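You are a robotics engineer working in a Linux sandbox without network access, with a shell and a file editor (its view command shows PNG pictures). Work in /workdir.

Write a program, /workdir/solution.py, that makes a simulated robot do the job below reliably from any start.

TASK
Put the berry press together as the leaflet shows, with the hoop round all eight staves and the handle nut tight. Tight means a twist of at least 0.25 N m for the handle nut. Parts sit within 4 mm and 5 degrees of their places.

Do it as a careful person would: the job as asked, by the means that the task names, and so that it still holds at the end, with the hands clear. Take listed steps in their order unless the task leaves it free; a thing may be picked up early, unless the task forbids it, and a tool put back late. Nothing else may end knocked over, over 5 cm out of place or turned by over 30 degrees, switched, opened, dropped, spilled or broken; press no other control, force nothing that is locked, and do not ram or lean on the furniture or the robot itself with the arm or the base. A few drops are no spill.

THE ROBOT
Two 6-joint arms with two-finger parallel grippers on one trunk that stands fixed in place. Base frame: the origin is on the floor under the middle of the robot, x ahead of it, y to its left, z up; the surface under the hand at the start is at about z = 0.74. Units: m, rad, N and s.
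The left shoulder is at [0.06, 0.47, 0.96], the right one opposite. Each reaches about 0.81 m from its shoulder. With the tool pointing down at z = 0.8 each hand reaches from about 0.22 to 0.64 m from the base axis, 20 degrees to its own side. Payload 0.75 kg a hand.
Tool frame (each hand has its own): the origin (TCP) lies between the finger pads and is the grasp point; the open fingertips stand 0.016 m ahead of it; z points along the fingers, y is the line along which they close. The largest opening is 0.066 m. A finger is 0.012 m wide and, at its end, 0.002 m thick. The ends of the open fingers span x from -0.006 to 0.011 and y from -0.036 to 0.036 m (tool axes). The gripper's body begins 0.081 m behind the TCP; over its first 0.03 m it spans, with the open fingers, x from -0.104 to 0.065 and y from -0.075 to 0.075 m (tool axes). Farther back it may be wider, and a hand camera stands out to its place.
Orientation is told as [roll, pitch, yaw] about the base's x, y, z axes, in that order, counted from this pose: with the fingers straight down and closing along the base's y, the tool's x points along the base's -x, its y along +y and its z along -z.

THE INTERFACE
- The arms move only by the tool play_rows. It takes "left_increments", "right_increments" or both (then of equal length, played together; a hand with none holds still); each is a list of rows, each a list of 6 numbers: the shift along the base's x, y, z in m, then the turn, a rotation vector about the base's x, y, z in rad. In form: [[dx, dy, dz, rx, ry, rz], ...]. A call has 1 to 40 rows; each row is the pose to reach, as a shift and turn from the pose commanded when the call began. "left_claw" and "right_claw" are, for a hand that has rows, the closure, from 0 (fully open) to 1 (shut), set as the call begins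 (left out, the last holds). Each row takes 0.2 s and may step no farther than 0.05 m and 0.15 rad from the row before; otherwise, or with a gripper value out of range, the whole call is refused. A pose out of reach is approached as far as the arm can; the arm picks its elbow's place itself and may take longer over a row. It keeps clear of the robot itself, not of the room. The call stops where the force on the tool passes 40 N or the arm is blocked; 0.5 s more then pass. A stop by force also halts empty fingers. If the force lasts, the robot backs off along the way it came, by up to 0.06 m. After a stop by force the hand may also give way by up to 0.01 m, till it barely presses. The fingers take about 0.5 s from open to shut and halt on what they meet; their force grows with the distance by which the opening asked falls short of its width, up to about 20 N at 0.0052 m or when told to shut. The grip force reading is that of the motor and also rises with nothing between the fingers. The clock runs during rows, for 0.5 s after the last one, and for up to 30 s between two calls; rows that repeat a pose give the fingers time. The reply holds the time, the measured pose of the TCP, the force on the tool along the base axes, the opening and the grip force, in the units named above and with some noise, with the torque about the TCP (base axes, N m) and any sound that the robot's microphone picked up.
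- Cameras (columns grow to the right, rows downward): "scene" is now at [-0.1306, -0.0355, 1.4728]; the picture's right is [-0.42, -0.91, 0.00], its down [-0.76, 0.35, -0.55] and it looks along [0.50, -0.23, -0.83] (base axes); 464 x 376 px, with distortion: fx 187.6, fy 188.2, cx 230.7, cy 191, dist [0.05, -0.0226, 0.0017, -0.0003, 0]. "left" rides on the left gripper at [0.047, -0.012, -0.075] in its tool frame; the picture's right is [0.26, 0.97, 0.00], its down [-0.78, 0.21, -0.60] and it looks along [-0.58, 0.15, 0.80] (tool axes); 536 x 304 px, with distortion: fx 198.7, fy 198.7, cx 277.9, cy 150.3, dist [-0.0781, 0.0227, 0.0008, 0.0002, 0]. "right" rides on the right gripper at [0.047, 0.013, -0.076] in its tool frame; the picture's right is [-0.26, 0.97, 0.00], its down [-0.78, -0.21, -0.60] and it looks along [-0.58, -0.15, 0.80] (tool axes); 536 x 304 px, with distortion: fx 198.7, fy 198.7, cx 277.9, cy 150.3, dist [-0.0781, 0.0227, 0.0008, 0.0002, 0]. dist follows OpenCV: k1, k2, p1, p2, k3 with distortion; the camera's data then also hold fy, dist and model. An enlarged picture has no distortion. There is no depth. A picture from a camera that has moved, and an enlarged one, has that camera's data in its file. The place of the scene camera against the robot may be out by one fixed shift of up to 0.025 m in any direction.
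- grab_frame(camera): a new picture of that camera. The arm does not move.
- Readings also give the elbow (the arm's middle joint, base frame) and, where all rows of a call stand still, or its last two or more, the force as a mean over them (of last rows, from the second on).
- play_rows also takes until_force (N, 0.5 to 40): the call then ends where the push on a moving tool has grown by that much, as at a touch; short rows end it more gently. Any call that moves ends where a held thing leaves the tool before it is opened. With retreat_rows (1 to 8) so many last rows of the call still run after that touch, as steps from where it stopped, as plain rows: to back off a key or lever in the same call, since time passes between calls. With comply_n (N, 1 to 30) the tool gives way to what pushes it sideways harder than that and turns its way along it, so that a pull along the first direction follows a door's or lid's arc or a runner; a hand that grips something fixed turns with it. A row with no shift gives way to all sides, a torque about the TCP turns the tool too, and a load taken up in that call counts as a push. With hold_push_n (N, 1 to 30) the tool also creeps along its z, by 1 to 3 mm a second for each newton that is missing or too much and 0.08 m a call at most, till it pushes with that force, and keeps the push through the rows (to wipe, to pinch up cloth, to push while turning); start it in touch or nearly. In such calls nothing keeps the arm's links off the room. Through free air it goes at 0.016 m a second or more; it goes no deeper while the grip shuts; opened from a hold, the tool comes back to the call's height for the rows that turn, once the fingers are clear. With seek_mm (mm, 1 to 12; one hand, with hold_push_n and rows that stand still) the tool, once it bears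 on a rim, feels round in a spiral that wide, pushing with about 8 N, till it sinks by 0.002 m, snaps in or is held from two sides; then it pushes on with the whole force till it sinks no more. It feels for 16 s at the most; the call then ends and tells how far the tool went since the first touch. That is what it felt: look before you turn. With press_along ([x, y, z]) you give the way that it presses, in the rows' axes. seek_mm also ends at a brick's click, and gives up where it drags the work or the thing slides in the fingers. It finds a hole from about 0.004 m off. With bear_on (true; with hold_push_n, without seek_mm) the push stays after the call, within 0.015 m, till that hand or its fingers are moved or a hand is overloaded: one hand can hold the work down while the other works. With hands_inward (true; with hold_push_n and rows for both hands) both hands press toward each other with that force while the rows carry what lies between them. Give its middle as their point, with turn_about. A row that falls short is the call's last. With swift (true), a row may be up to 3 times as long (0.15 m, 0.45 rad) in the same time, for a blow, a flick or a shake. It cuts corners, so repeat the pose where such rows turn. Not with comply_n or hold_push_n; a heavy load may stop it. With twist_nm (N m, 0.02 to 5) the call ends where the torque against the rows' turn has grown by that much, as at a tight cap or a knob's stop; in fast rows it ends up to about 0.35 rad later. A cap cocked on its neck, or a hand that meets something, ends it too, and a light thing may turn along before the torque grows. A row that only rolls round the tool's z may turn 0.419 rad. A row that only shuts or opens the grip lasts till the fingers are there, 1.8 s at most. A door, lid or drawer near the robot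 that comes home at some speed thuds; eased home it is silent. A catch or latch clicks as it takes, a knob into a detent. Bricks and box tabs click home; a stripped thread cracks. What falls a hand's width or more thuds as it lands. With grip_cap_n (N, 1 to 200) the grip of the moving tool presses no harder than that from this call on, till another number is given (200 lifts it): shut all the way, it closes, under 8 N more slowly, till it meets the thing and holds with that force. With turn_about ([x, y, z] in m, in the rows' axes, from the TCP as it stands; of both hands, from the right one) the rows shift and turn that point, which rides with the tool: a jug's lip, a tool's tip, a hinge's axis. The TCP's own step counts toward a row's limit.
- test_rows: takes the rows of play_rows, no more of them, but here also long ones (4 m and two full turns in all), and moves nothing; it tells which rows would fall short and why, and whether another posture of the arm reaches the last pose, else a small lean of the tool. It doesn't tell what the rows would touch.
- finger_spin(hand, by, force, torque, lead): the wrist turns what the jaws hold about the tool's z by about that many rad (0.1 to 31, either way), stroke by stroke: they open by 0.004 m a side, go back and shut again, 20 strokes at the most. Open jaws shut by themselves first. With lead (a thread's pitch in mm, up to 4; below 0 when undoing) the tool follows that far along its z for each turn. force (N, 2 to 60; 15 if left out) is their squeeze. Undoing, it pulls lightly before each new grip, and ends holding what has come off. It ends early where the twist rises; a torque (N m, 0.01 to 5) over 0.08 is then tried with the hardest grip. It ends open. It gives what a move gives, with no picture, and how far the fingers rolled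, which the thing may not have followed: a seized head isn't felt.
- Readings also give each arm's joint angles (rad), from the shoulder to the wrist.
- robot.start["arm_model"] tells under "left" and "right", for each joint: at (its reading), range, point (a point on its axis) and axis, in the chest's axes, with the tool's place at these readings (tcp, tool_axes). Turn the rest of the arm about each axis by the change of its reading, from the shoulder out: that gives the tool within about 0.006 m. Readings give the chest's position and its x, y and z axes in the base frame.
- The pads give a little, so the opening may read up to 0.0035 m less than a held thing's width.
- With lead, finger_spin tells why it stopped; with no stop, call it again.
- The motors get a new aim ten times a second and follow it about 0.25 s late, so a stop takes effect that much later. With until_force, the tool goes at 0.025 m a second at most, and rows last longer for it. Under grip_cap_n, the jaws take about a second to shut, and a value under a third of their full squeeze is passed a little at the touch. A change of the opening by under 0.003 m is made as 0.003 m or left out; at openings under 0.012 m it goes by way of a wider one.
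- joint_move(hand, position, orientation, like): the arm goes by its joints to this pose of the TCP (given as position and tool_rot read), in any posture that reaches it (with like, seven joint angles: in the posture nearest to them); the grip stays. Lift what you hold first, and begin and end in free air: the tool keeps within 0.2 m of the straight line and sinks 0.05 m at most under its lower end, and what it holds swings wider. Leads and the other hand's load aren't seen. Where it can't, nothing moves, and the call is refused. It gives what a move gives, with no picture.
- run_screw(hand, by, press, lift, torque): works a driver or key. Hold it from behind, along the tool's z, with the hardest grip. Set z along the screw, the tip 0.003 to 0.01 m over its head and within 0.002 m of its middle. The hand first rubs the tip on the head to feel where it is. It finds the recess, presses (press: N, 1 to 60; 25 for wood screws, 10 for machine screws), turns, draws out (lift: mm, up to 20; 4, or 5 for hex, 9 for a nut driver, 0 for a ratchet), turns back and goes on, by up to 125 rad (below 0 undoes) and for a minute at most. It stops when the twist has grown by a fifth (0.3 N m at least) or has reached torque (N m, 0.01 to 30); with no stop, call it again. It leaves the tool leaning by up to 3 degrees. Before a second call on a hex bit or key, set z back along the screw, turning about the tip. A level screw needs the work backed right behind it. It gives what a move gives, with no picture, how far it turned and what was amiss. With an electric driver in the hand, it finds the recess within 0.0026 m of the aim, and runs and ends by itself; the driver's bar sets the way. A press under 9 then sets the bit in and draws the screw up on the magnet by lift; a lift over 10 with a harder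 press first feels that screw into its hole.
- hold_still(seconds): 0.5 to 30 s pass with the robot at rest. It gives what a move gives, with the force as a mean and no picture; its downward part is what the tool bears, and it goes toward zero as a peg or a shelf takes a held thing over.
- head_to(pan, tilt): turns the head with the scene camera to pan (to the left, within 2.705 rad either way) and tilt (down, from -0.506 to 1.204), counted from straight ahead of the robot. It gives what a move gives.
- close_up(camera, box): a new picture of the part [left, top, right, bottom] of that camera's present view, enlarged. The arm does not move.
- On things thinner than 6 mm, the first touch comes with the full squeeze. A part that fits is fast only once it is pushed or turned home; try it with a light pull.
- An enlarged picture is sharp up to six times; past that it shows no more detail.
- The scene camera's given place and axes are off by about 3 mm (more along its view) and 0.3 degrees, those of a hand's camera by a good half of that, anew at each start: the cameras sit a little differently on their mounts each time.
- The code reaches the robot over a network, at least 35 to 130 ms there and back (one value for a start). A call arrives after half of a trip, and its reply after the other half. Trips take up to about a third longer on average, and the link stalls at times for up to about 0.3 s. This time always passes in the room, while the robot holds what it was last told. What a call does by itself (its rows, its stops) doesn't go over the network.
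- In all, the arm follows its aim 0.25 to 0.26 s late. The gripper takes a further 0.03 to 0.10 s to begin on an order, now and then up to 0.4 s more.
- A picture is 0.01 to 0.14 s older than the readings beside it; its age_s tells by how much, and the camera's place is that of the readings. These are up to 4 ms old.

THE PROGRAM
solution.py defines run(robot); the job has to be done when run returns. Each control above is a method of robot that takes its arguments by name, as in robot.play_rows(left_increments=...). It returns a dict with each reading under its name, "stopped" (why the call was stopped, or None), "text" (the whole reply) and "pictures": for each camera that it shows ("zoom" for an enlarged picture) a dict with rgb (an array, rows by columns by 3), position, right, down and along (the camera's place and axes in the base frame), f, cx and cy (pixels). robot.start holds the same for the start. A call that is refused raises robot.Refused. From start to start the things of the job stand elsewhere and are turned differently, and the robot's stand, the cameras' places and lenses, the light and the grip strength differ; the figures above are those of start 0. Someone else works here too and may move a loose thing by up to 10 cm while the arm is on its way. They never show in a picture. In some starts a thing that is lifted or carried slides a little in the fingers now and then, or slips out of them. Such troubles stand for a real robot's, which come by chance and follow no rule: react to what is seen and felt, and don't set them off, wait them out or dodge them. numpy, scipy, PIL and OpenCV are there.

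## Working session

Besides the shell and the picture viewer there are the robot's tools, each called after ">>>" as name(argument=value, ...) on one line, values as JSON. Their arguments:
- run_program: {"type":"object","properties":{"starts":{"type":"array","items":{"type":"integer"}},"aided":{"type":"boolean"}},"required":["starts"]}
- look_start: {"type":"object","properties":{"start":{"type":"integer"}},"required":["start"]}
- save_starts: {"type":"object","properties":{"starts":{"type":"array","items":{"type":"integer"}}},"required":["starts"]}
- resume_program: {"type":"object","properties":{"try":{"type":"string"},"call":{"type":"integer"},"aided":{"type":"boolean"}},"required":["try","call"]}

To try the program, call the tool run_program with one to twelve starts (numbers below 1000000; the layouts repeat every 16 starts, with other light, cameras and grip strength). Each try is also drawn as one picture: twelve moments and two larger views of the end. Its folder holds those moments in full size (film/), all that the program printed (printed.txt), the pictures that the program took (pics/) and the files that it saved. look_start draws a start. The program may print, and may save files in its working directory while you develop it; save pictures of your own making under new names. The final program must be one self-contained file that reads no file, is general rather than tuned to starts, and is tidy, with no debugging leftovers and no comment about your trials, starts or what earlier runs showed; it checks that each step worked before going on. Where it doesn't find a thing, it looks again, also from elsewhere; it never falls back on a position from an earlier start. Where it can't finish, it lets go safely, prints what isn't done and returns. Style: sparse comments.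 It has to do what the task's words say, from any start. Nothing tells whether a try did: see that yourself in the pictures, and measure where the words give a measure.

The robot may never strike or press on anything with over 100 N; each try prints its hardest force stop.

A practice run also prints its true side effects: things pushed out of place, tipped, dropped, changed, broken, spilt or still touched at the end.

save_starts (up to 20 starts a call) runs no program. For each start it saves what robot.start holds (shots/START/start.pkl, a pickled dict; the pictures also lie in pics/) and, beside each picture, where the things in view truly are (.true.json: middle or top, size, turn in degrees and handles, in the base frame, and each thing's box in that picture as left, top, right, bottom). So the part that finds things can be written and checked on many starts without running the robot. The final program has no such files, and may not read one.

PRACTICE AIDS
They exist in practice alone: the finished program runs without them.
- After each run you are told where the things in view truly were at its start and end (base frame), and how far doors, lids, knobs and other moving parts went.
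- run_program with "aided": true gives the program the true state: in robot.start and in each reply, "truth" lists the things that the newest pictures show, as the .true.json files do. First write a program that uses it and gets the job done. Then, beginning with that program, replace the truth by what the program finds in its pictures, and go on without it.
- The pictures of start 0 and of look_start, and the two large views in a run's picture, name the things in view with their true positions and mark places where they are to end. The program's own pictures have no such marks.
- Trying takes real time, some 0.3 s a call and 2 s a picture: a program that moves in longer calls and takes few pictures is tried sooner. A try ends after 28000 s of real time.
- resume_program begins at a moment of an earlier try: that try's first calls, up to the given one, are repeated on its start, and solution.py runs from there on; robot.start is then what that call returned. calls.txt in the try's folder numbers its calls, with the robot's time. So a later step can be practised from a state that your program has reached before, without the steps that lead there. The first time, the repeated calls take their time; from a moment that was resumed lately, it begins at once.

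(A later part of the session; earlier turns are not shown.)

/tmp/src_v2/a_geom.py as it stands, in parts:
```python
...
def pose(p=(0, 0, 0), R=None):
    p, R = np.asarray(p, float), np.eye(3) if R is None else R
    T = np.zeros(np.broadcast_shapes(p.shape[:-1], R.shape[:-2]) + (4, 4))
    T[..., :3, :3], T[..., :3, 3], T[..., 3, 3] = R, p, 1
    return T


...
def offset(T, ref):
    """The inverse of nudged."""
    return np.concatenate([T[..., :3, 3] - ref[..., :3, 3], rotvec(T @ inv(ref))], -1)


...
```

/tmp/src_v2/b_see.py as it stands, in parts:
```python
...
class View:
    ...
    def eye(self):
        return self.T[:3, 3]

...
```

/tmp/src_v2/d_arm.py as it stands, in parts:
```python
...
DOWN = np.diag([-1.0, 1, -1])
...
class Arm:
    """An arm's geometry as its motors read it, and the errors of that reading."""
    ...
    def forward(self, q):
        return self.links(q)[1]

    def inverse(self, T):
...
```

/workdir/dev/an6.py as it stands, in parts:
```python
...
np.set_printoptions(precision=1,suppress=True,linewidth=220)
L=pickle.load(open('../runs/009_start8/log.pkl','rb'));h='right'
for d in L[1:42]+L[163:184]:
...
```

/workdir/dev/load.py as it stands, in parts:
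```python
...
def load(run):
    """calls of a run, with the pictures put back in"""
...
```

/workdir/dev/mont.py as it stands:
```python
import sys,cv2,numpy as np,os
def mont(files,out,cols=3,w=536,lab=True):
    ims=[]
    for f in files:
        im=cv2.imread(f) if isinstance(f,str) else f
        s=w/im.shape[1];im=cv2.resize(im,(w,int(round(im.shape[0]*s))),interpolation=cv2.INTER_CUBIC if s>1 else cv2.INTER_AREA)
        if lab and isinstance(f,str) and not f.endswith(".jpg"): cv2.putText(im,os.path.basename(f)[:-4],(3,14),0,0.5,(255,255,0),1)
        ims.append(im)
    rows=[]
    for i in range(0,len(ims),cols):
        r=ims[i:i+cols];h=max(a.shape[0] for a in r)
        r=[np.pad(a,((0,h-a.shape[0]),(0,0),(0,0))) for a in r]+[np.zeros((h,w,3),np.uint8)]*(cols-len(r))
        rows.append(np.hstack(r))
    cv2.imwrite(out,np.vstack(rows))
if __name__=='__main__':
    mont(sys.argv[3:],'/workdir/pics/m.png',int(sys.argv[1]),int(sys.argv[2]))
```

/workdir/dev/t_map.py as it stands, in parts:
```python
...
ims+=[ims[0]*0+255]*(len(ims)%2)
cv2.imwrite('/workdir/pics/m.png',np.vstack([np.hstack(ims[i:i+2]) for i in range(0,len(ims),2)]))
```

```bash
cd /workdir; cat dev/zdev.py dev/m1.py dev/build.sh dev/lg.sh dev/lib.py dev/t_plan.py; ls runs | tail -40
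```

```text
# ================================================================ DEV LAYER
import pickle, time, traceback, base64, zlib, io
np.set_printoptions(precision=1, suppress=True, linewidth=200)
LOG = open("log.txt", "w", buffering=1)
NCALL = [0]; CLOCK = [0.0]; T0 = time.time(); VIEWS = []; TRUTH = [None]
def say(*a): print("%6.1f #%d" % (CLOCK[0], NCALL[0]), *a, file=LOG)
class Tap:
    def __init__(s, robot): s._r = robot; s.start = robot.start; s.Refused = robot.Refused; TRUTH[0] = robot.start.get("truth")
    def __getattr__(s, name):
        f = getattr(s._r, name)
        def call(**k):
            NCALL[0] += 1
            r = f(**k); CLOCK[0] = r.get("clock", CLOCK[0])
            if r.get("truth"): TRUTH[0] = r["truth"]
            extra = [l for l in r.get("text", "").split("\n") if l and not l.startswith(("left_", "right_", "chest", "head", "clock", "left joints", "right joints", "stops so far")) and "changed by as much" not in l]
            if name not in ("close_up", "grab_frame") and extra: say("   !", name, " / ".join(extra)[:260])
            return r
        return call
def draw(view, things, k=1):
    im = cv2.resize(np.clip(view.rgb - 6, 0, 255).astype(np.uint8)[..., ::-1], None, fx=k, fy=k, interpolation=cv2.INTER_CUBIC)
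    for t in things:
        P, o, ol, _ = t.kind.shape.edges(apply(inv(t.T), view.eye)[0]); P = apply(t.T, P)
        v = view.unhidden(P, [x for x in things if x is not t] + view.blockers)
        for u, l in zip((view.project(P[v]) + .5) * k - .5, ol[v]): cv2.circle(im, tuple(int(a) for a in np.round(u * 16)), 12, (0, 255, 0) if l else (255, 120, 0), -1, shift=4)
    return im
def shot(tag, view, things):
    im = draw(view, things); cv2.putText(im, "%d %s" % (NCALL[0], tag), (4, 14), 0, .5, (0, 255, 255), 1)
    cv2.imwrite("v%04d_%s.jpg" % (NCALL[0], tag.split()[0]), im, [1, 88])
def wrap_method(cls, name):
    def deco(g):
        f = getattr(cls, name); setattr(cls, name, lambda *a, **k: g(f, *a, **k))
    return deco
def tilt(T): return np.degrees(np.arccos(min(1, -T[2, 2])))
LASTVIEW = [None]; LASTFIT = [None]
@wrap_method(Hand, "look")
def _(f, s, *a, **k):
    v = LASTVIEW[0] = f(s, *a, **k); VIEWS.append(dict(call=NCALL[0], hand=s.name, T=v.T, f=v.f, centre=v.centre, tool=s.tool, gap=s.gap, tint=s.tint, held=s.held and (s.held.kind.name, s.held.T), things=[(t.kind.name, t.T, t.rest) for t in JOB[0].things if t.kind.name != "leaflet"]))
    return v
@wrap_method(Fit, "__init__")
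def _(f, s, *a, **k): f(s, *a, **k); LASTFIT[0] = s
@wrap_method(Hand, "play")
def _(f, s, path, opening=None, **k):
    r = f(s, path, opening, **k); e = offset(s.tool @ pose(TIP), s.tool_at(path[-1]) @ pose(TIP))
    say("     play", s.name[0], len(path), k or "", "err", e[:3] / MM, e[3:] / DEG, "q %.2f %.2f" % (s.q[2], s.q[4]), "F", np.array(s.reply[s.name + "_contact_force"]), "M %.2f" % s.reply[s.name + "_torque"][2] if "twist_nm" in k else "", "gap %.1f" % (s.gap / MM), "STOP" if r else "")
    return r
@wrap_method(Calibration, "add")
def _(f, s, hand, view, fit, base):
    x = offset(fit.motion @ base, s.surveyed); f(s, hand, view, fit, base)
    say("  cal", hand.name, "sup %.2f" % fit.support, x[:3] / MM, x[3:] / DEG, "bias", hand.bias / DEG, "shift", hand.shift / MM, "mount", offset(hand.mount, hand.given_mount)[:3] / MM)
@wrap_method(Job, "refit")
def _(f, s, view, thing, reaches):
    T = thing.T; r = f(s, view, thing, reaches); x = offset(r.T, T)
    if r.shown > .05: say("  refit", thing.kind.name, thing.centre / MM, "score %.2f shown %.2f" % (r.score, r.shown), x[:2] / MM, "rise %.1f yaw %.1f" % (r.rise / MM, x[5] / DEG))
    if thing is TARGET[0]: shot("refit %.2f" % r.score, view, [Thing(r.kind, raised(r.T, r.rise))])
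    return r
@wrap_method(Job, "see_load")
def _(f, s, hand, *views):
    T = hand.held.T; sup = f(s, hand, *views)
    x = offset(hand.held.T, T); shot("load %.2f" % sup, LASTVIEW[0], [hand.load])
    for v in views: shot("loadscene", v, [hand.load])
    say("  load sup %.2f seen %d" % (sup, LASTFIT[0].seen), x[:3] / MM, x[3:] / DEG, truth_of(hand.load)); return sup
@wrap_method(Job, "sight_press")
def _(f, s, view, others=()):
    M = f(s, view, others); fit = LASTFIT[0]; say("  press%s sup %.2f seen %d" % ("" if view is LASTVIEW[0] else "(scene)", fit.support, fit.seen), fit.x[:3] / MM, fit.x[3:] / DEG)
    shot("press %.2f" % fit.support, view, [Thing(t.kind, M @ t.T) for t in s.press + s.placed] + list(others)); LASTSCENE[0] = view; return M
@wrap_method(Hand, "lower")
def _(f, hand, aim, *a, **k):
    r = f(hand, aim, *a, **k); say("  lower", hand.miss(aim, hand.held.T[:3, 3]) / MM); return r
LASTSCENE = [None]
def true_of(name): return [(t["centre"], t.get("yaw"), t.get("tilt")) for t in TRUTH[0] or [] if name in t["name"]]
@wrap_method(Job, "find_nut")
def _(f, s):
    try: T, gap = f(s)
    finally: say("NUT sup %.2f" % s.nut_support, true_of("nut"))
    say("  gap %.2f yaw %.0f" % (gap / MM, heading(T) / DEG)); shot("nut", LASTSCENE[0], s.placed[-1:]); return T, gap
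@wrap_method(Job, "crank")
def _(f, s, nut, angle): say("CRANK %.0f" % (angle / DEG)); return f(s, nut, angle)
@wrap_method(Job, "twist")
def _(f, s, nut): say("TWIST"); r = f(s, nut); say("  tight", r); return r
@wrap_method(Trouble, "__init__")
def _(f, s, *a): f(s, *a); say("TROUBLE", *a)
@wrap_method(Job, "advance")
def _(f, s):
    n = len(s.placed); checkpoint("advance"); f(s)
    if len(s.placed) > n and TRUTH[0]: say("  placed", truth_of(s.placed[-1]))
@wrap_method(Job, "free_hands")
def _(f, s): say("FREE", [(h.held and h.held.kind.name, round(h.gap / MM, 1)) for h in s.hands]); f(s)
@wrap_method(Job, "search")
def _(f, s, kinds):
    if s.missing(kinds): say("SEARCH", [k.name for k in s.missing(kinds)])
    f(s, kinds)
@wrap_method(Hand, "feel")
def _(f, s, T, point, *a, **k):
    r = f(s, T, point, *a, **k); say("  feel left %.1f" % (r / MM), s.miss(T, point) / MM); return r
TARGET = [None]; JOB = [None]; SHIFT = [None]
def truth_of(thing):
    if not TRUTH[0]: return ""
    c = [np.array(t["centre"]) for t in TRUTH[0] if "centre" in t]
    if SHIFT[0] is None: SHIFT[0] = np.median([min((t.centre - x for t in JOB[0].loose), key=norm) for x in c], 0)
    return "truth %s" % (min((thing.centre - SHIFT[0] - x for x in c), key=norm) / MM)
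@wrap_method(Job, "pick")
def _(f, s, m):
    TARGET[0] = m.source.thing
    say("PICK", m.source.thing.kind.name, m.arm.name, "at", m.source.thing.centre / MM, "rest", m.source.thing.rest, "w %.0f tilt %.0f skew %d cost %.1f" % (m.grasp.width / MM, tilt(m.source.T @ m.turn @ m.grasp.T), m.source.skew, getattr(m, "cost", -1)), "to", m.target.T[:3, 3] / MM, m.target.rest, "real %.0f" % (time.time() - T0))
    return f(s, m)
@wrap_method(Job, "note")
def _(f, s, found):
    f(s, found)
    for t in found: say("  found", t.kind.name, t.centre / MM, "rest", t.rest, "score %.2f" % t.score)
@wrap_method(Head, "overview")
def _(f, s, *a):
    v = f(s, *a); cv2.imwrite("v%04d_overview.jpg" % NCALL[0], np.clip(v.rgb - 6, 0, 255).astype(np.uint8)[..., ::-1]); return v
@wrap_method(Job, "__init__")
def _(f, s, robot): JOB[0] = s; f(s, robot)
@wrap_method(Job, "get_bearings")
def _(f, s): f(s); truth_of(s.press[0]); say("BASE", s.press[0].T[:3, 3] / MM, heading(s.press[0].T) / DEG, "true shift", SHIFT[0] is not None and SHIFT[0] / MM)
NAMED = {k.name: k for k in PARTS + (RACK, PEG, BASE, SCREW, ELBOW_ROOM)}
NAMED.update({"g%s%d" % (k.name, i): g for k, gs in GRASPS.items() for i, g in enumerate(gs)})
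class Pk(pickle.Pickler):
    def persistent_id(s, o):
        if isinstance(o, Tap): return "robot"
        if isinstance(o, Kind) and o.name in NAMED: return o.name
        if isinstance(o, np.ndarray) and o.ndim == 3 and o.dtype == np.uint8: return "img%d,%d" % o.shape[:2]
        if isinstance(o, type) and o.__name__ in globals() and o.__module__ == __name__: return "cls" + o.__name__
def checkpoint(tag):
    with open("ck%04d.pkl" % NCALL[0], "wb") as f: Pk(f).dump((JOB[0], NCALL[0], SHIFT[0]))
def restore(robot, data):
    class Un(pickle.Unpickler):
        def persistent_load(s, k):
            if k == "robot": return robot
            if k.startswith("img"): return np.zeros((*map(int, k[3:].split(",")), 3), np.uint8)
            return globals()[k[3:]] if k.startswith("cls") else NAMED[k]
    JOB[0], NCALL[0], SHIFT[0] = Un(io.BytesIO(zlib.decompress(base64.b64decode(data)))).load()
    robot.start = dict(robot.start, pictures={"scene": JOB[0].head.lens, **{h.name: h.lens for h in JOB[0].hands}})
    return JOB[0]
def guarded(body):
    def run(robot):
        try: body(Tap(robot))
        except Exception as e: say(traceback.format_exc()); print("EXC", repr(e)[:200])
        for h in JOB[0].hands if JOB[0] else []: say("last", h.name, h.q / DEG)
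        say("END real %.0f" % (time.time() - T0)); pickle.dump(VIEWS, open("views.pkl", "wb"))
    return run
_run, _Job = run, Job
@guarded
def run(robot):
    global Job
    if STATE:
        job = restore(robot, STATE); r = robot.hold_still(seconds=.5)
        for h in job.hands: h.read(r)
        Job = lambda robot: job
    try: _run(robot)
    finally: Job = _Job
    job = JOB[0]; v = job.head.look(corners_of(job.press), job.limbs); shot("end", v, [])
#!/bin/bash
# build.sh [main.py [checkpoint.pkl]] : dev build of solution.py; no arguments = clean build
cd /workdir
if [ $# -eq 0 ]; then cat src/[a-z]_*.py > solution.py; exit; fi
cat src/[a-z]_*.py dev/zdev.py > solution.py
if [ -n "$2" ]; then python3 -c "import sys,zlib,base64;print('STATE=%r'%base64.b64encode(zlib.compress(open('$2','rb').read())))" >> solution.py; else echo "STATE=None" >> solution.py; fi
cat dev/$1 >> solution.py
python3 -m py_compile solution.py
#!/bin/bash
# lg.sh RUN FROM TO [pattern to drop]: log lines by call number
awk -v a=$2 -v b=$3 '{n=$2; sub("#","",n)} n+0>=a && n+0<=b' /workdir/runs/$1/log.txt | grep -vE "${4:-zzzz}" | sed -E "s/^ *[0-9.]+ //; s/\{'until_force': ([0-9]+)\}/uf\1/; s/ +/ /g; s/\[ /[/g" | cut -c1-${W:-150}
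import sys,glob,pickle,time;sys.path[:0]=['/workdir/dev']
for _f in sorted(glob.glob('/workdir/src/[a-y]_*.py')): exec(compile(open(_f).read(),_f,'exec'),globals())
from load import load
from mont import mont
np.set_printoptions(precision=2,suppress=True,linewidth=200)
KN={'basket stave':STAVE,'screw sleeve':SLEEVE,'oak pressing disc':DISC,'spacer block':SPACER,'thrust head':HEAD,'brass ring':RING,'iron hoop':HOOP,'handle nut':NUT}
def runs(): return [glob.glob('/workdir/runs/00[56]_start%d'%s)[0] for s in range(16)]
def campose(p): return pose(p['position'],np.array([p['right'],p['down'],p['along']]).T)
def mkview(p,T=None,**k): return View(p['rgb'],campose(p) if T is None else T,p['f'],(p['cx'],p['cy']),**k)
def draw(view,things,k=2,crop=None,others=(),text=None):
    im=cv2.resize((np.clip((view.rgb-6)*130/np.exp(view.tint[0])*.9,0,255)).astype(np.uint8)[...,::-1],None,fx=k,fy=k,interpolation=cv2.INTER_CUBIC);A=[]
    for t in things:
        P,o,ol,_=t.kind.shape.edges(apply(inv(t.T),view.eye)[0]);P=apply(t.T,P);v=view.unhidden(P,[x for x in things if x is not t]+list(others)+view.blockers)
        U=(view.project(P[v])+.5)*k-.5;A.append(U)
        for u,l in zip(U,ol[v]): cv2.circle(im,tuple(int(a) for a in np.round(u*16)),14,(0,255,0) if l else (255,120,0),-1,shift=4)
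        if text and len(U): cv2.putText(im,text(t),tuple(int(a) for a in U.mean(0)),0,.5,(255,255,255),1)
    if crop:
        U=np.vstack(A)
        if len(U):
            c=((U.min(0)+U.max(0))/2).astype(int);h=int(np.ptp(U,axis=0).max()/2+crop);im=np.pad(im,((h,h),(h,h),(0,0)));im=im[c[1]:c[1]+2*h,c[0]:c[0]+2*h]
    return im
def sceneview(s):
    L=load(runs()[s]);P=[d['pictures']['zoom'] for d in L[4:17]];rgb,f,c=mosaic(P);v=View(rgb,campose(P[0]),f,c);B=find_base(v)
    B0=pose([B[0,3],B[1,3],TABLE],rot(Z*heading(B)));v.T=B0@inv(B)@v.T;return v,B0,L
def top(v,c,half,z,res=.4):
    g=np.stack(np.meshgrid(np.arange(-half,half,res),np.arange(-half,half,res)),-1)*MM;P=np.dstack([c[0]-g[...,1],c[1]-g[...,0],np.full(g.shape[:2],z)])
    return np.clip(cv2.remap(v.rgb,v.project(P).astype(np.float32),None,cv2.INTER_CUBIC)*150/np.exp(v.tint[0]),0,255).astype(np.uint8)[...,::-1].copy()
import json
KK={k.name:k for k in PARTS+(RACK,PEG,BASE,SCREW)}
def runviews(run):
    "call -> (View, record) for the hand views of a run"
    d='/workdir/runs/'+run;J=[(json.load(open(f)),f[:-4]+'png') for f in sorted(glob.glob(d+'/pics/*_zoom.json'),key=lambda f:int(f.split('/')[-1].split('_')[0]))];out={};k=0
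    for v in pickle.load(open(d+'/views.pkl','rb')):
        while abs(J[k][0]['f']-v['f'])+abs(J[k][0]['cx']-v['centre'][0])+abs(J[k][0]['cy']-v['centre'][1])>.3: k+=1
        v['file']=J[k][1];k+=1;out[v['call']]=v
    return out
def viewof(v):
    fingers=[Thing(kind,v['tool']@pose(Y*side*v['gap']/2)) for kind,side in zip(FINGERS,(1,-1))]
    return View(cv2.imread(v['file'])[...,::-1],v['T'],v['f'],v['centre'],fingers,v['tint'])
def thingsof(v): return [Thing(KK[n],T,r) for n,T,r in v['things']]
from lib import *
from multiprocessing import Pool
cv2.setNumThreads(1)
def world(s):
    B,lf,F=pickle.load(open('/workdir/dev/true%d.pkl'%s,'rb'))
    things=[Thing(KK[n],T,r) for n,T,r in F]
    fixed=press_at(B)+[Thing(Kind('leaflet',Shape([lf/MM],step=.05)),pose(Z*TABLE))]+[t for t in things if t.kind in(RACK,PEG)]
    return B,fixed,[t for t in things if t.kind in PARTS]
def desc(m):
    return '%s w%.0f tilt %.0f skew %d from %s rest %s to %s %s'%(m.arm.name[0],m.grasp.width*1e3,np.degrees(np.arccos(min(1,-(m.source.T@m.turn@m.grasp.T)[2,2]))),m.source.skew,m.source.thing.centre[:2],m.source.rest,m.target.T[:2,3],m.target.rest)
def one(s):
    B,fixed,loose=world(s%16);job=Job.__new__(Job);job.hands=[Arm('left'),Arm('right')];job.press,job.fixed,job.placed,job.loose=fixed[:2],fixed[2:],[],loose
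    if s>=16:
        r=np.random.default_rng(s)
        for h in job.hands: h.bias=r.uniform(-3,3,6)*DEG
    job.area=np.zeros((0,2));job.note([]);job.doubts=[];job.steps=leaflet_steps(B);out='start %d B %s\n'%(s,B[:2,3]);t0=time.time();nm=0
    def do(m,seats):
        k=m.source.thing.kind;loose.remove(m.source.thing)
        if m.target.rest is None: job.placed.append(Thing(k,raised(m.target.T,-.015*(k is HOOP))));seats.remove(m.target if k is not NUT else seats[0])
        else: loose.append(Thing(k,m.target.T,m.target.rest))
    for kind,seats in job.steps:
        for _ in range(5*(kind is STAVE and not job.placed[1:])):
            m=job.early_move()
            if not m: break
            nm+=1;out+='  early %s %s\n'%(m.source.thing.kind.name,desc(m));do(m,[])
        for _ in range(16):
            if not seats: break
            try: m=job.next_move(kind)
            except Trouble as e:
                out+='  FAIL %s %s\n'%(e,[(t.centre[:2].round(2),t.rest) for t in loose if t.kind is kind]);job.placed+=[Thing(kind,x.T) for x in seats];seats.clear();break
            nm+=1;k=m.source.thing.kind
            if m.cost>LIM: out+='  %s%s %.1f %s\n'%('' if k is kind else 'CLEAR ',k.name,m.cost,desc(m))
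            do(m,seats)
        else: out+='  LOOP\n';break
    return out+'  moves %d time %.0f'%(nm,time.time()-t0)
LIM=float(__import__('os').environ.get('LIM',14))
if __name__=='__main__':
    for m in Pool(2).imap(one,[int(a) for a in sys.argv[1:]] or range(16)): print(m,flush=True)
005_start4
005_start5
005_start6
005_start7
006_start10
006_start11
006_start12
006_start13
006_start14
006_start15
006_start8
006_start9
007_start4
007_start8
008_start8
009_start8
010_start14
010_start7
011_start14
011_start7
012_start14
012_start3
012_start5
012_start7
013_start14
013_start5
013_start7
014_start5
015_start5
016_start5
017_start5
018_start5
019_start5
020_start5
021_start0
021_start11
021_start3
021_start4
021_start5
021_start8
```

```bash
cd /workdir; export OMP_NUM_THREADS=1 OPENBLAS_NUM_THREADS=1; cat dev/load.py; cat > dev/t_slack.py <<'E'
from lib import *
L=load('runs/009_start8')
print(len(L)); 
for d in L[:3]+L[40:43]: print({k:(v if k in('tag','cmd') else '') for k,v in d.items()})
E
cd dev; sed -i 's#runs/009#/workdir/runs/009#' t_slack.py; python3 t_slack.py; grep -n "cmd" /workdir/dev/e*.py /workdir/dev/xlib.py | head -20
```

```text
import pickle,glob,cv2,numpy as np,json,os
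def load(run):
    """calls of a run, with the pictures put back in"""
    L=pickle.load(open(run+'/log.pkl','rb'))
    files=[f for f in sorted(glob.glob(run+'/pics/*.png'),key=lambda f:int(os.path.basename(f).split('_')[0])) if not os.path.basename(f).startswith('000')]
    i=0
    for d in L:
        for c,p in d['pictures'].items():
            while True:
                j=json.load(open(files[i][:-4]+'.json'))
                if files[i].endswith(c+'.png') and abs(j['f']-p['f'])<1e-3 and np.allclose(j['position'],p['position'],atol=2e-4): break
                i+=1
            p['rgb']=cv2.imread(files[i])[...,::-1].copy();p['file']=files[i];i+=1
    return L
264
{'stopped': '', 'text': '', 'clock': '', 'left_position': '', 'left_tool_rot': '', 'left_contact_force': '', 'left_torque': '', 'left_finger_gap': '', 'left_gripper_force': '', 'left_joint angles': '', 'left_elbow': '', 'right_position': '', 'right_tool_rot': '', 'right_contact_force': '', 'right_torque': '', 'right_finger_gap': '', 'right_gripper_force': '', 'right_joint angles': '', 'right_elbow': '', "left joints allow a turn about the tool's z of": '', 'chest position': '', 'chest axes': '', 'head pan, tilt': '', 'pictures': '', 'name': '', 'tag': None, 'args': '', 'real': '', 'cmd': {'left': (array([0.3 , 0.47, 1.15]), array([[-1.,  0.,  0.],
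       [ 0.,  1.,  0.],
       [ 0.,  0., -1.]])), 'right': (array([ 0.28, -0.06,  1.1 ]), array([[-1.  , -0.01, -0.01],
       [-0.  ,  1.  , -0.02],
       [ 0.01, -0.02, -1.  ]]))}}
{'stopped': '', 'text': '', 'clock': '', 'left_position': '', 'left_tool_rot': '', 'left_contact_force': '', 'left_mean force': '', 'left_torque': '', 'left_finger_gap': '', 'left_gripper_force': '', 'left_joint angles': '', 'left_elbow': '', 'right_position': '', 'right_tool_rot': '', 'right_contact_force': '', 'right_mean force': '', 'right_torque': '', 'right_finger_gap': '', 'right_gripper_force': '', 'right_joint angles': '', 'right_elbow': '', "right joints allow a turn about the tool's z of": '', 'chest position': '', 'chest axes': '', 'head pan, tilt': '', 'pictures': '', 'name': '', 'tag': None, 'args': '', 'real': '', 'cmd': {'left': (array([0.3 , 0.47, 1.15]), array([[-1.,  0.,  0.],
       [ 0.,  1.,  0.],
       [ 0.,  0., -1.]])), 'right': (array([ 0.42, -0.25,  1.  ]), array([[-1.,  0.,  0.],
       [ 0.,  1.,  0.],
       [ 0.,  0., -1.]]))}}
{'stopped': '', 'text': '', 'clock': '', 'left_position': '', 'left_tool_rot': '', 'left_contact_force': '', 'left_torque': '', 'left_finger_gap': '', 'left_gripper_force': '', 'left_joint angles': '', 'left_elbow': '', 'right_position': '', 'right_tool_rot': '', 'right_contact_force': '', 'right_torque': '', 'right_finger_gap': '', 'right_gripper_force': '', 'right_joint angles': '', 'right_elbow': '', "right joints allow a turn about the tool's z of": '', 'chest position': '', 'chest axes': '', 'head pan, tilt': '', 'pictures': '', 'name': '', 'tag': (0, 0, 1), 'args': '', 'real': '', 'cmd': {'left': (array([0.3 , 0.47, 1.15]), array([[-1.,  0.,  0.],
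       [ 0.,  1.,  0.],
       [ 0.,  0., -1.]])), 'right': (array([ 0.42, -0.25,  1.  ]), array([[-1., -0., -0.],
       [-0.,  1., -0.],
       [ 0., -0., -1.]]))}}
{'stopped': '', 'text': '', 'clock': '', 'left_position': '', 'left_tool_rot': '', 'left_contact_force': '', 'left_torque': '', 'left_finger_gap': '', 'left_gripper_force': '', 'left_joint angles': '', 'left_elbow': '', 'right_position': '', 'right_tool_rot': '', 'right_contact_force': '', 'right_torque': '', 'right_finger_gap': '', 'right_gripper_force': '', 'right_joint angles': '', 'right_elbow': '', "right joints allow a turn about the tool's z of": '', 'chest position': '', 'chest axes': '', 'head pan, tilt': '', 'pictures': '', 'name': '', 'tag': (0, 1, -1), 'args': '', 'real': '', 'cmd': {'left': (array([0.3 , 0.47, 1.15]), array([[-1.,  0.,  0.],
       [ 0.,  1.,  0.],
       [ 0.,  0., -1.]])), 'right': (array([ 0.42, -0.25,  1.  ]), array([[-1., -0.,  0.],
       [ 0.,  1.,  0.],
       [-0.,  0., -1.]]))}}
{'stopped': '', 'text': '', 'clock': '', 'left_position': '', 'left_tool_rot': '', 'left_contact_force': '', 'left_torque': '', 'left_finger_gap': '', 'left_gripper_force': '', 'left_joint angles': '', 'left_elbow': '', 'right_position': '', 'right_tool_rot': '', 'right_contact_force': '', 'right_torque': '', 'right_finger_gap': '', 'right_gripper_force': '', 'right_joint angles': '', 'right_elbow': '', "right joints allow a turn about the tool's z of": '', 'chest position': '', 'chest axes': '', 'head pan, tilt': '', 'pictures': '', 'name': '', 'tag': (0, 1, 0), 'args': '', 'real': '', 'cmd': {'left': (array([0.3 , 0.47, 1.15]), array([[-1.,  0.,  0.],
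       [ 0.,  1.,  0.],
       [ 0.,  0., -1.]])), 'right': (array([ 0.42, -0.25,  1.  ]), array([[-1.,  0., -0.],
       [-0.,  1., -0.],
       [ 0., -0., -1.]]))}}
{'stopped': '', 'text': '', 'clock': '', 'left_position': '', 'left_tool_rot': '', 'left_contact_force': '', 'left_torque': '', 'left_finger_gap': '', 'left_gripper_force': '', 'left_joint angles': '', 'left_elbow': '', 'right_position': '', 'right_tool_rot': '', 'right_contact_force': '', 'right_torque': '', 'right_finger_gap': '', 'right_gripper_force': '', 'right_joint angles': '', 'right_elbow': '', "right joints allow a turn about the tool's z of": '', 'chest position': '', 'chest axes': '', 'head pan, tilt': '', 'pictures': '', 'name': '', 'tag': (0, 2, 1), 'args': '', 'real': '', 'cmd': {'left': (array([0.3 , 0.47, 1.15]), array([[-1.,  0.,  0.],
       [ 0.,  1.,  0.],
       [ 0.,  0., -1.]])), 'right': (array([ 0.42, -0.25,  1.  ]), array([[-1.  , -0.  , -0.01],
       [ 0.  ,  1.  , -0.  ],
       [ 0.01, -0.  , -1.  ]]))}}
/workdir/dev/e3.py:25:            if not pathok(h,x.cmd[h],(p,R)): continue
/workdir/dev/e3.py:32:        p,R=x.cmd[h]
/workdir/dev/e3.py:38:        x.call('joint_move',hand=h,position=list(home[0]),orientation=[0,0,0]);x.cmd[h]=home
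/workdir/dev/e4.py:8:            x.call('joint_move',hand=h,position=[float(a) for a in p],orientation=[float(a) for a in R2rpy(R)]);x.cmd[h]=(np.array(p),R)
/workdir/dev/e4.py:10:    def still(h,**k): x.go(h,*x.cmd[h],hold=2,**k)
/workdir/dev/e4.py:20:        if pathok(h,x.cmd[h],(p,R)): x.go(h,p,R)
/workdir/dev/e4.py:34:            x.go(h,up(x.cmd[h][0]),x.cmd[h][1]);x.go(h,up(p),R);x.go(h,p,R);still(h)
/workdir/dev/e5.py:19:        x.cmd[h]=x.pose(h);x.go(h,[0.30,-0.62,0.78],R0)
/workdir/dev/xlib.py:19:        s.cmd={h:(np.array(s.last[h+'_position']),rpy2R(s.last[h+'_tool_rot'])) for h in('left','right')}
/workdir/dev/xlib.py:26:        d.update(name=name,tag=tag,args=k,real=time.time()-t,cmd=dict(s.cmd))
/workdir/dev/xlib.py:31:        p0,Rc=s.cmd[h];d=np.array(p)-p0;a=rv(R@Rc.T)
/workdir/dev/xlib.py:35:        s.cmd[h]=(np.array(p,float),R)
```

```bash
cd /workdir/dev; export OMP_NUM_THREADS=1 OPENBLAS_NUM_THREADS=1; cat > t_slack.py <<'E'
from lib import *
L=load('/workdir/runs/009_start8');A=Arm('right')
def qof(d): return A.inverse(pose(d['right_position'],Rotation.from_euler('xyz',d['right_tool_rot']).as_matrix()@DOWN))
def jac(q): T=A.forward(q); return np.array([offset(A.forward(q+1e-6*e),T)/1e-6 for e in np.eye(6)])
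rows=[]
for d in L:
    if d['tag'] is None or not isinstance(d['tag'],tuple) or len(d['tag'])!=3: continue
    q=qof(d);c=A.inverse(pose(*d['cmd']['right']));W=np.r_[d['right_contact_force'],d['right_torque']]
    rows.append((d['tag'][0],c-q,jac(q)@W,q))
P=np.array([r[0] for r in rows]);S=np.array([r[1] for r in rows]);T=np.array([r[2] for r in rows])
print(len(rows),set(P))
for j in range(6):
    o='j%d '%(j+1)
    for p in sorted(set(P)):
        k=P==p;a,b=np.polyfit(T[k,j],S[k,j]*1e3,1);r=S[k,j]*1e3-a*T[k,j]-b
        o+=' | %.2f mrad/Nm off %.1f res %.2f (sd %.1f)'%(a,b,r.std(),S[k,j].std()*1e3)
    print(o)
print(L[50]['text'])
E
python3 t_slack.py
```

```text
240 {np.int64(0), np.int64(1)}
j1  | -5.32 mrad/Nm off 8.9 res 2.07 (sd 2.5) | -2.53 mrad/Nm off 4.7 res 2.30 (sd 2.5)
j2  | -3.32 mrad/Nm off 10.6 res 3.60 (sd 4.4) | -3.01 mrad/Nm off 8.3 res 4.64 (sd 5.5)
j3  | -1.45 mrad/Nm off -10.0 res 3.42 (sd 4.0) | -1.18 mrad/Nm off -22.6 res 3.87 (sd 4.3)
j4  | -2.79 mrad/Nm off -13.1 res 2.10 (sd 2.1) | -13.60 mrad/Nm off -11.2 res 2.89 (sd 3.3)
j5  | -2.12 mrad/Nm off -2.2 res 2.66 (sd 3.1) | -2.36 mrad/Nm off 10.9 res 3.98 (sd 4.6)
j6  | -26.26 mrad/Nm off 9.5 res 2.78 (sd 3.3) | -9.33 mrad/Nm off 10.2 res 3.30 (sd 3.4)
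clock: 42.8
left_position: [0.298, 0.4688, 1.1545]
left_tool_rot: [-0.018, 0.007, -0.002]
left_contact_force: [-0.1, -0.8, 0.2]
left_torque: [-0.03, -0.03, 0.07]
left_finger_gap: 0.0661
left_gripper_force: 0.1
left_joint angles: [-0.009, -0.347, 0.0, 1.607, 0.019, 1.89, -0.005]
left_elbow: [0.0138, 0.4701, 1.262]
right_position: [0.4144, -0.2548, 0.9983]
right_tool_rot: [0.002, 0.021, -0.004]
right_contact_force: [-8.2, -4.8, -3.6]
right_torque: [0.04, 0.04, -0.04]
right_finger_gap: 0.0661
right_gripper_force: 0.1
right_joint angles: [0.539, 0.211, 0.0, 1.503, 0.012, 1.445, 0.539]
right_elbow: [0.1641, -0.4081, 1.2408]
right joints allow a turn about the tool's z of: [2.443, -3.491]
chest position: [-0.0, 0.0001, 0.96]
chest axes: [[1.0, 0.0, 0.0], [0.0, 1.0, 0.0], [0.0, 0.0, 1.0]]
head pan, tilt: [-0.07, 0.885]
```

```bash
cd /workdir/dev; export OMP_NUM_THREADS=1 OPENBLAS_NUM_THREADS=1; cat >> t_slack.py <<'E'
import matplotlib; matplotlib.use('Agg'); import matplotlib.pyplot as plt
Q=np.array([r[3] for r in rows]);k=P==0
f,ax=plt.subplots(6,1,figsize=(14,11))
for j in range(6):
    ax[j].plot((S[k,j]-np.median(S[k,j]))*1e3,'b.-');ax[j].plot((Q[k,j]-np.median(Q[k,j]))*1e3,'g-');a=ax[j].twinx();a.plot(-T[k,j],'r.-')
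plt.tight_layout();plt.savefig('/workdir/pics/m.png',dpi=80)
E
python3 t_slack.py 2>&1 | tail -3
```

```text
    import matplotlib; matplotlib.use('Agg'); import matplotlib.pyplot as plt
    ^^^^^^^^^^^^^^^^^
ModuleNotFoundError: No module named 'matplotlib'
```

```bash
cd /workdir/dev; export OMP_NUM_THREADS=1 OPENBLAS_NUM_THREADS=1; sed -i '/import matplotlib/,$d' t_slack.py; cat >> lib.py <<'E'
def plot(panels,file='/workdir/pics/m.png',W=1300,H=140):
    "panels: lists of series, each scaled on its own"
    im=np.full((H*len(panels),W,3),255,np.uint8)
    for i,p in enumerate(panels):
        for n,(s,c) in enumerate(zip(p,[(255,0,0),(0,0,255),(0,150,0),(0,0,0)])):
            s=np.asarray(s,float);u=np.c_[np.linspace(5,W-5,len(s)),H*i+H-8-(s-s.min())/(np.ptp(s)+1e-12)*(H-24)].astype(np.int32)
            cv2.polylines(im,[u],False,c,1,cv2.LINE_AA);cv2.putText(im,'%.2f..%.2f'%(s.min(),s.max()),(5+170*n,H*i+12),0,.45,c,1)
    cv2.imwrite(file,im)
E
cat >> t_slack.py <<'E'
Q=np.array([r[3] for r in rows]);k=P==0
plot([[S[k,j]*1e3,-T[k,j],Q[k,j]*1e3] for j in range(6)])
E
python3 t_slack.py 2>&1 | tail -1
```

```text
head pan, tilt: [-0.07, 0.885]
```

View /workdir/pics/m.png

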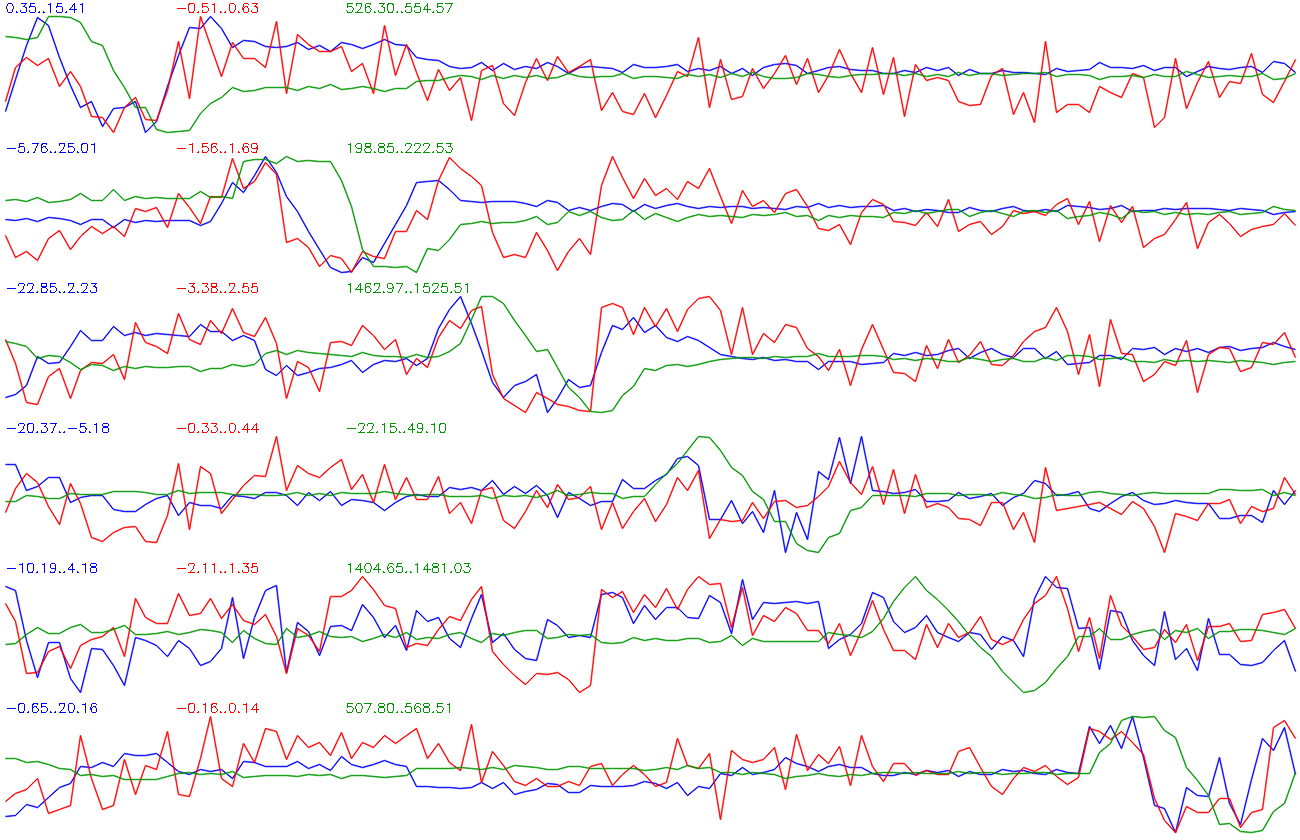

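```bash
cd /workdir; for s in 3 8 5 0 4 11; do echo "== $s"; grep -E "TROUBLE" runs/021_start$s/log.txt | sed -E 's/^ *[0-9.]+ //' | head -8 | cut -c1-90; grep -E "  lower" runs/021_start$s/log.txt | head -22 | sed -E 's/.*\[//; s/\]//' | awk '{printf "%s ", $3}'; echo; done
```

```text
== 3
#325 TROUBLE the fingers met something on their way
#397 TROUBLE the fingers met something on their way
#426 TROUBLE the fingers met something on their way
#601 TROUBLE the fingers met something on their way
#2833 TROUBLE the fingers met something on their way
-0.9 -0.9 -0.3 0.2 -0. -1.1 -0.5 -0.3 -0.5 2.6 0.6 -1.9 -0.8 -0.8 -0.1 -0.9 -1.1 
== 8
#234 TROUBLE the stave does not go in
#520 TROUBLE the stave does not go in
#691 TROUBLE the fingers met something on their way
#878 TROUBLE the spacer is not where it was
#1072 TROUBLE the fingers met something on their way
#1129 TROUBLE the right arm fell short
#2265 TROUBLE the fingers met something on their way
#2982 TROUBLE the fingers met something on their way
-0.4 -2.8 0.5 1. 0. -1. 3.2 -0.3 -0.9 0.1 -0. -1.7 -0.9 -0.5 0.2 -0.7 0.2 3. -0.4 2.7 3.4 1. 
== 5
#243 TROUBLE the fingers met something on their way
#465 TROUBLE the stave does not go in
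#501 TROUBLE the fingers met something on their way
#753 TROUBLE the pressing disc does not go in
#784 TROUBLE the fingers met something on their way
#930 TROUBLE the pressing disc does not go in
#1065 TROUBLE the pressing disc does not go in
#1212 TROUBLE the pressing disc does not go in
-0.8 0.1 -0.2 -1. 0.7 0.5 -0.3 -0.6 3.6 -0.7 -0.1 0.7 9.1 8.9 8.9 9.6 9.4 9.3 -1. 9. 9.1 9.1 
== 0
#371 TROUBLE the fingers met something on their way
#402 TROUBLE the fingers met something on their way
#460 TROUBLE the stave cannot be set down as it is held
#461 TROUBLE the stave cannot be set down as it is held
#462 TROUBLE the stave cannot be set down as it is held
#463 TROUBLE the stave cannot be set down as it is held
#464 TROUBLE the stave cannot be set down as it is held
#465 TROUBLE the stave cannot be set down as it is held
0.5 -5.8 -3.3 0.6 -1. 0.5 -0.9 -0.3 1.2 1. 0.9 -4.2 
== 4
#264 TROUBLE the stave is not where it was
#312 TROUBLE the stave is not where it was
#361 TROUBLE the stave is not where it was
#388 TROUBLE the fingers met something on their way
#417 TROUBLE the fingers met something on their way
#465 TROUBLE the stave is not where it was
#558 TROUBLE no stave is to be seen
#596 TROUBLE no stave is to be seen
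0.7 1.2 -0.8 -0.6 -1.5 -1.6 -0.1 -0.9 0.3 0.4 
== 11
#263 TROUBLE the stave does not go in
#609 TROUBLE the stave is not where it was
#651 TROUBLE no stave is to be seen
#683 TROUBLE the stave is not where it was
#725 TROUBLE no stave is to be seen
#767 TROUBLE no stave is to be seen
#809 TROUBLE no stave is to be seen
#851 TROUBLE no stave is to be seen
-0.4 -0.8 35.6 -0.8 -0.3 6.4 0.9 -0.2 3.6 3.3 1. 2.8 
```

```bash
cd /workdir; W=170 dev/lg.sh 021_start3 130 175 "refit"
```

```text
#130 play r 6 err [-0.6 -0.1 -3.4] [-0.1 0.8 -0.2] q 1.58 1.23 F [-1. 0.4 -5.8] gap 14.0 
#130 placed truth [-0.2 -0.2 0. ]
#130 PICK stave right at [554.6 -301.5 790. ] rest 0 w 6 tilt 24 skew 0 cost 0.4 to [476.8 -393.5 776. ] None real 313
#131 play r 18 err [1.8 2. 6. ] [1. 2.7 0.7] q 1.53 1.77 F [-8.8 0.1 -6.6] gap 22.1 
#132 play r 18 err [-5.1 -0.6 -6.5] [0.6 2.2 0.2] q 1.43 1.09 F [-11.6 -5.5 0.4] gap 22.1 
#133 play r 1 err [0.2 -1.6 -2.7] [-0.1 0.6 0. ] q 1.42 1.08 F [-1. -1.2 -5.5] gap 22.1 
#134 play r 1 err [1.4 -0. 0.5] [0.2 -0.1 -0.2] q 1.42 1.08 F [13.4 6.5 -1.8] gap 22.1 
#136 play r 4 err [1.7 -2.4 2.3] [0. -0.4 -0. ] q 1.44 1.00 F [0.9 1.5 3.1] gap 22.1 
#137 play r 1 err [-1.8 0.1 -2.1] [-0.4 0.3 0.1] q 1.44 1.01 F [-10.4 -5.6 0.8] gap 22.1 
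#138 play r 1 err [-0.8 0.7 -2.2] [0.3 0.4 0. ] q 1.43 1.01 F [-7. -3.2 -1.8] gap 22.1 
#139 play r 1 err [1.1 -1.7 -0.5] [-0. 0.1 -0.1] q 1.43 1.01 F [3.7 1.2 -3.6] gap 22.1 
#140 play r 1 err [1.7 1.8 0.2] [0.1 -0.6 -0.1] q 1.43 1.00 F [10.2 5. -2.2] gap 22.1 
#141 play r 1 err [-0.4 0.5 -0.5] [-0. 0.2 0.1] q 1.43 1.01 F [12.2 7.8 -3.9] gap 22.1 
#143 play r 6 uf8 err [-4.5 -0.1 7.4] [-0.3 0.5 -0. ] q 1.44 0.99 F [10.7 5.4 -2.3] gap 22.1 STOP
#144 play r 2 uf8 err [-2.4 -0.8 3.8] [0.1 0. -0.2] q 1.44 0.97 F [9. 5.8 -0.2] gap 22.1 STOP
#145 play r 1 uf8 err [-1.8 -2. 2.7] [-0.4 0. -0.1] q 1.44 0.97 F [-0.9 0. -0.1] gap 22.1 STOP
#146 play r 1 err [-1.4 0.4 -0.3] [0.1 0.1 -0.1] q 1.43 0.96 F [-11.2 -5. 2.7] gap 22.1 
#146 feel left 0.3 [-1.4 0.4 -0.3]
#147 play r 1 err [0.4 0.2 0.6] [0. -0. -0.] q 1.43 0.97 F [-9.9 -6.1 1.5] gap 22.1 
#148 play r 3 err [0.6 -0.5 0.6] [-0.3 -0.2 0.1] q 1.43 0.97 F [-9.5 -4.7 1.9] gap 5.0 
#149 play r 4 err [0.1 -1.4 -5.9] [0.1 0.5 -0.5] q 1.40 1.03 F [-1.7 -1.1 -6.2] gap 5.0 
#150 load sup 0.92 seen 64 [1.3 -0.5 0.4] [0.3 -0.1 0.1] truth [-0.8 -0.1 -1.3]
#151 play r 26 err [4.3 4.1 12.9] [-1.9 2.2 -0.4] q 1.58 1.87 F [1.6 -1.8 4.1] gap 5.0 
#152 play r 26 err [-3.9 -2.3 -4.8] [-1.1 2.2 -0.2] q 1.94 0.80 F [-9.8 -0.5 -0.4] gap 5.0 
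#153 load sup 0.93 seen 63 [0. -0.4 0. ] [0.3 -0.1 0. ] truth [-0.3 -0.2 -0.1]
#154 play r 1 err [2.4 0.5 2.2] [-0.1 -0.3 0.1] q 1.97 0.73 F [2.3 1.4 4.4] gap 5.0 
#155 press sup 0.92 seen 325 [0.6 0.5 -0.2] [0. -0. 0.1]
#156 load sup 0.92 seen 63 [-0. -0. -0.] [0. -0.1 -0.1] truth [0.4 0. -0.3]
#157 play r 1 err [1. -0.2 0.4] [0.1 -0.2 0.1] q 1.98 0.71 F [2.6 -0.1 3.9] gap 5.0 
#158 play r 1 err [-1.1 -0.4 -0.6] [-0. 0.3 0.1] q 1.98 0.71 F [-0.5 -1.1 0.7] gap 5.0 
#159 play r 1 err [-0.3 -0.8 -0.5] [-0.1 0.2 -0.3] q 1.98 0.71 F [-0.8 -0.9 2.4] gap 5.0 
#160 play r 1 err [-0.4 -0.2 -0.5] [0.1 0.2 -0.1] q 1.98 0.71 F [-3.6 0.3 1.4] gap 5.0 
#161 play r 1 err [-0.5 0.2 -0.5] [0.1 0.1 0.1] q 1.98 0.71 F [-0.4 -0.8 -0.4] gap 5.0 
#162 play r 7 uf6 err [2.2 2.1 12.9] [0.5 -0.7 0. ] q 1.99 0.69 F [-3.6 1.1 0.2] gap 5.0 STOP
#163 play r 1 err [1.8 0.3 3. ] [0.2 -0.3 -0.5] q 1.99 0.69 F [2.9 0.3 6.6] gap 5.0 
#163 feel left 12.2 [1.9 0.9 12.3]
#164 play r 1 err [-1.8 -1.6 -2.7] [-0.3 0.7 0. ] q 1.98 0.73 F [-1.6 0.3 -6.4] gap 5.0 
#165 load sup 0.93 seen 67 [3.7 0.3 1.4] [-0.1 2.4 -0.3] truth [-0.4 -0.2 -0.5]
#166 play r 1 err [0.6 0.4 0.2] [-0.1 0. 0. ] q 1.95 0.75 F [-9.2 -1.3 -0.8] gap 5.0 
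#167 play r 7 uf6 err [0.8 0.8 0.7] [0.3 -0.6 0.3] q 1.98 0.69 F [2.2 0.9 4.3] gap 5.0 
#167 feel left 0.8 [1.6 1.2 0.7]
#168 play r 3 uf8 err [0.8 -0.1 4.9] [0.3 -0.3 -0.1] q 1.98 0.67 F [-0.7 0.3 1. ] gap 5.0 STOP
#169 play r 1 uf8 err [1.3 0.1 4.9] [0.3 -0.6 0.2] q 1.98 0.67 F [-1.5 1.3 0.3] gap 5.0 STOP
#170 play r 1 err [1.6 -0.2 3.3] [0. -0.5 -0.8] q 1.98 0.66 F [-3.2 -1.5 7.7] gap 5.0 
#170 feel left 4.8 [2.3 -0.3 4.7]
#170 lower [2.3 -0.3 -0.3]
#171 load sup 0.91 seen 56 [-0.5 -1.1 -0.3] [0.4 -0.3 0.2] truth [0.4 0.2 -0.4]
#172 play r 3 err [0.1 0.1 -2.9] [0. 0.5 0.2] q 1.98 0.67 F [1.3 -0.3 3.2] gap 14.0 
#173 play r 6 err [-2.4 -0.8 -3.4] [0.1 0.7 -0.2] q 1.98 0.83 F [-1.1 -0.7 -5.6] gap 14.0 
#173 placed truth [-0.3 -0.2 0. ]
#173 PICK stave right at [468.5 -229.5 790. ] rest 0 w 33 tilt 0 skew 0 cost 0.7 to [436.1 -294.4 776. ] None real 408
#174 play r 20 err [4.8 0.7 4.8] [1.4 2.1 0.4] q 1.62 1.84 F [-0.4 1.4 -5.8] gap 49.0 
#175 play r 19 err [-5.2 -1.4 -7.1] [0.5 1.6 0.2] q 1.40 1.26 F [2.6 2. 3.9] gap 49.0 
```

```bash
cd /workdir/dev; export OMP_NUM_THREADS=1 OPENBLAS_NUM_THREADS=1; cat > t_slack.py <<'E'
from lib import *
np.set_printoptions(precision=2)
L=load('/workdir/runs/009_start8');A=Arm('right')
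def qof(d): return A.inverse(pose(d['right_position'],Rotation.from_euler('xyz',d['right_tool_rot']).as_matrix()@DOWN))
for k in('left_position','left_tool_rot','left_joint angles','left_contact_force','left_torque'): print(k,np.std([d[k] for d in L[10:200]],0)*1e3)
D=[d for d in L if isinstance(d['tag'],tuple) and len(d['tag'])==3]
print('q diff',np.std([qof(d)-np.delete(d['right_joint angles'],2) for d in D],0)*1e3)
for p in(0,1):
  for j in range(6):
    E=[d for d in D if d['tag'][:2]==(p,j)]
    c=np.array([A.inverse(pose(*d['cmd']['right']))[j] for d in E]);q=np.array([qof(d)[j] for d in E])
    print(p,j,'c',' '.join('%3.0f'%x for x in (c-c[0])*1e3));print('    s',' '.join('%3.0f'%x for x in (c-q-np.mean(c-q))*1e3))
print(D[30]['args'])
E
python3 t_slack.py
```

```text
left_position [0.07 0.17 0.33]
left_tool_rot [0.43 0.73 0.64]
left_joint angles [0.77 0.   0.   0.95 0.   0.42 1.42]
left_contact_force [547.97 635.34 806.96]
left_torque [22.27 27.78 31.25]
q diff [0.78 0.77 1.25 1.19 1.22 1.26]
0 0 c   0   4   8  12  16  12   8   4   0  -4  -8 -12 -16 -20 -24 -20 -16 -12  -8  -4
    s  -4  -0   4   8   7   3  -1  -4  -3  -6  -4  -4  -3  -7  -6  -1   3   6   6   8
0 1 c   0   5  10  15  20  15  10   5   0  -5 -10 -15 -20 -25 -30 -25 -20 -15 -10  -5
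    s   4   9   6  11  16  12   5   2  -4  -9 -13 -15 -14 -11 -12  -7  -2   3   9   9
0 2 c   0   7  14  21  28  21  14   7   0  -7 -14 -21 -28 -35 -42 -35 -28 -21 -14  -7
    s   6  10  13   7   2  -5  -9  -6  -5  -4 -12  -9  -5  -7  -6   1   7   6   9   5
0 3 c   0   8  16  24  32  24  16   8   0  -8 -16 -24 -32 -40 -48 -40 -32 -24 -16  -8
    s   2   2   4   5   3  -4  -4  -1  -4  -2  -5   0  -8  -3  -6   3   2   7   1   7
0 4 c   0   8  16  24  32  24  16   8   0  -8 -16 -24 -32 -40 -48 -40 -32 -24 -16  -8
    s   4   3   0  -1  -1   1  -1  -2  -3  -1  -2  -3  -2  -2  -4   3   6   4   4  -1
0 5 c   0   8  16  24  32  24  16   8   0  -8 -16 -24 -32 -40 -48 -40 -32 -24 -16  -8
    s   8   5   8   4  10   2  -6  -7 -11  -3  -5  -5   2  -6 -10  -2   6   4   8  -1
1 0 c   0   4   8  12  16  12   8   4   0  -4  -8 -12 -16 -20 -24 -20 -16 -12  -8  -4
    s   2   1   3   5   7   3  -1  -4  -4  -3  -7  -4  -5  -5  -6  -2   3   6   8   5
1 1 c   0   5  10  15  20  15  10   5   0  -5 -10 -15 -20 -25 -30 -25 -20 -15 -10  -5
    s  12  14  13  14  13   7   3  -2  -7 -13 -12 -15 -14 -15 -13  -7  -3   3   8  13
1 2 c   0   7  14  21  28  21  14   7   0  -7 -14 -21 -28 -35 -42 -35 -28 -21 -14  -7
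    s  -1  -3   0   3   3  -5  -6 -11 -12  -6  -9  -2   1  -5   2  11  10  11  10   9
1 3 c   0   8  16  24  32  24  16   8   0  -8 -16 -24 -32 -40 -48 -40 -32 -24 -16  -8
    s   6   2   6   7   0  -4  -7   2  -7  -3  -9  -1  -8  -3  -1   3   1   5   7   3
1 4 c   0   8  16  24  32  24  16   8   0  -8 -16 -24 -32 -40 -48 -40 -32 -24 -16  -8
    s   9   1   8   4  11  -0  -4 -10 -10   2  -4  -7  -6  -6  -2   5   6   3  -4   6
1 5 c   0   8  16  24  32  24  16   8   0  -8 -16 -24 -32 -40 -48 -40 -32 -24 -16  -8
    s   4   2  -3   9   6  -3  -1  -7  -2  -2 -11  -3  -1  -1  -8  -1   3   9  10   1
{'right_increments': [[-0.00017515564628811653, -0.00010703956162050332, 0.002108993522432545, 0.002607250047269898, -0.004266409168259836, -3.5999050254162995e-20]]}
```

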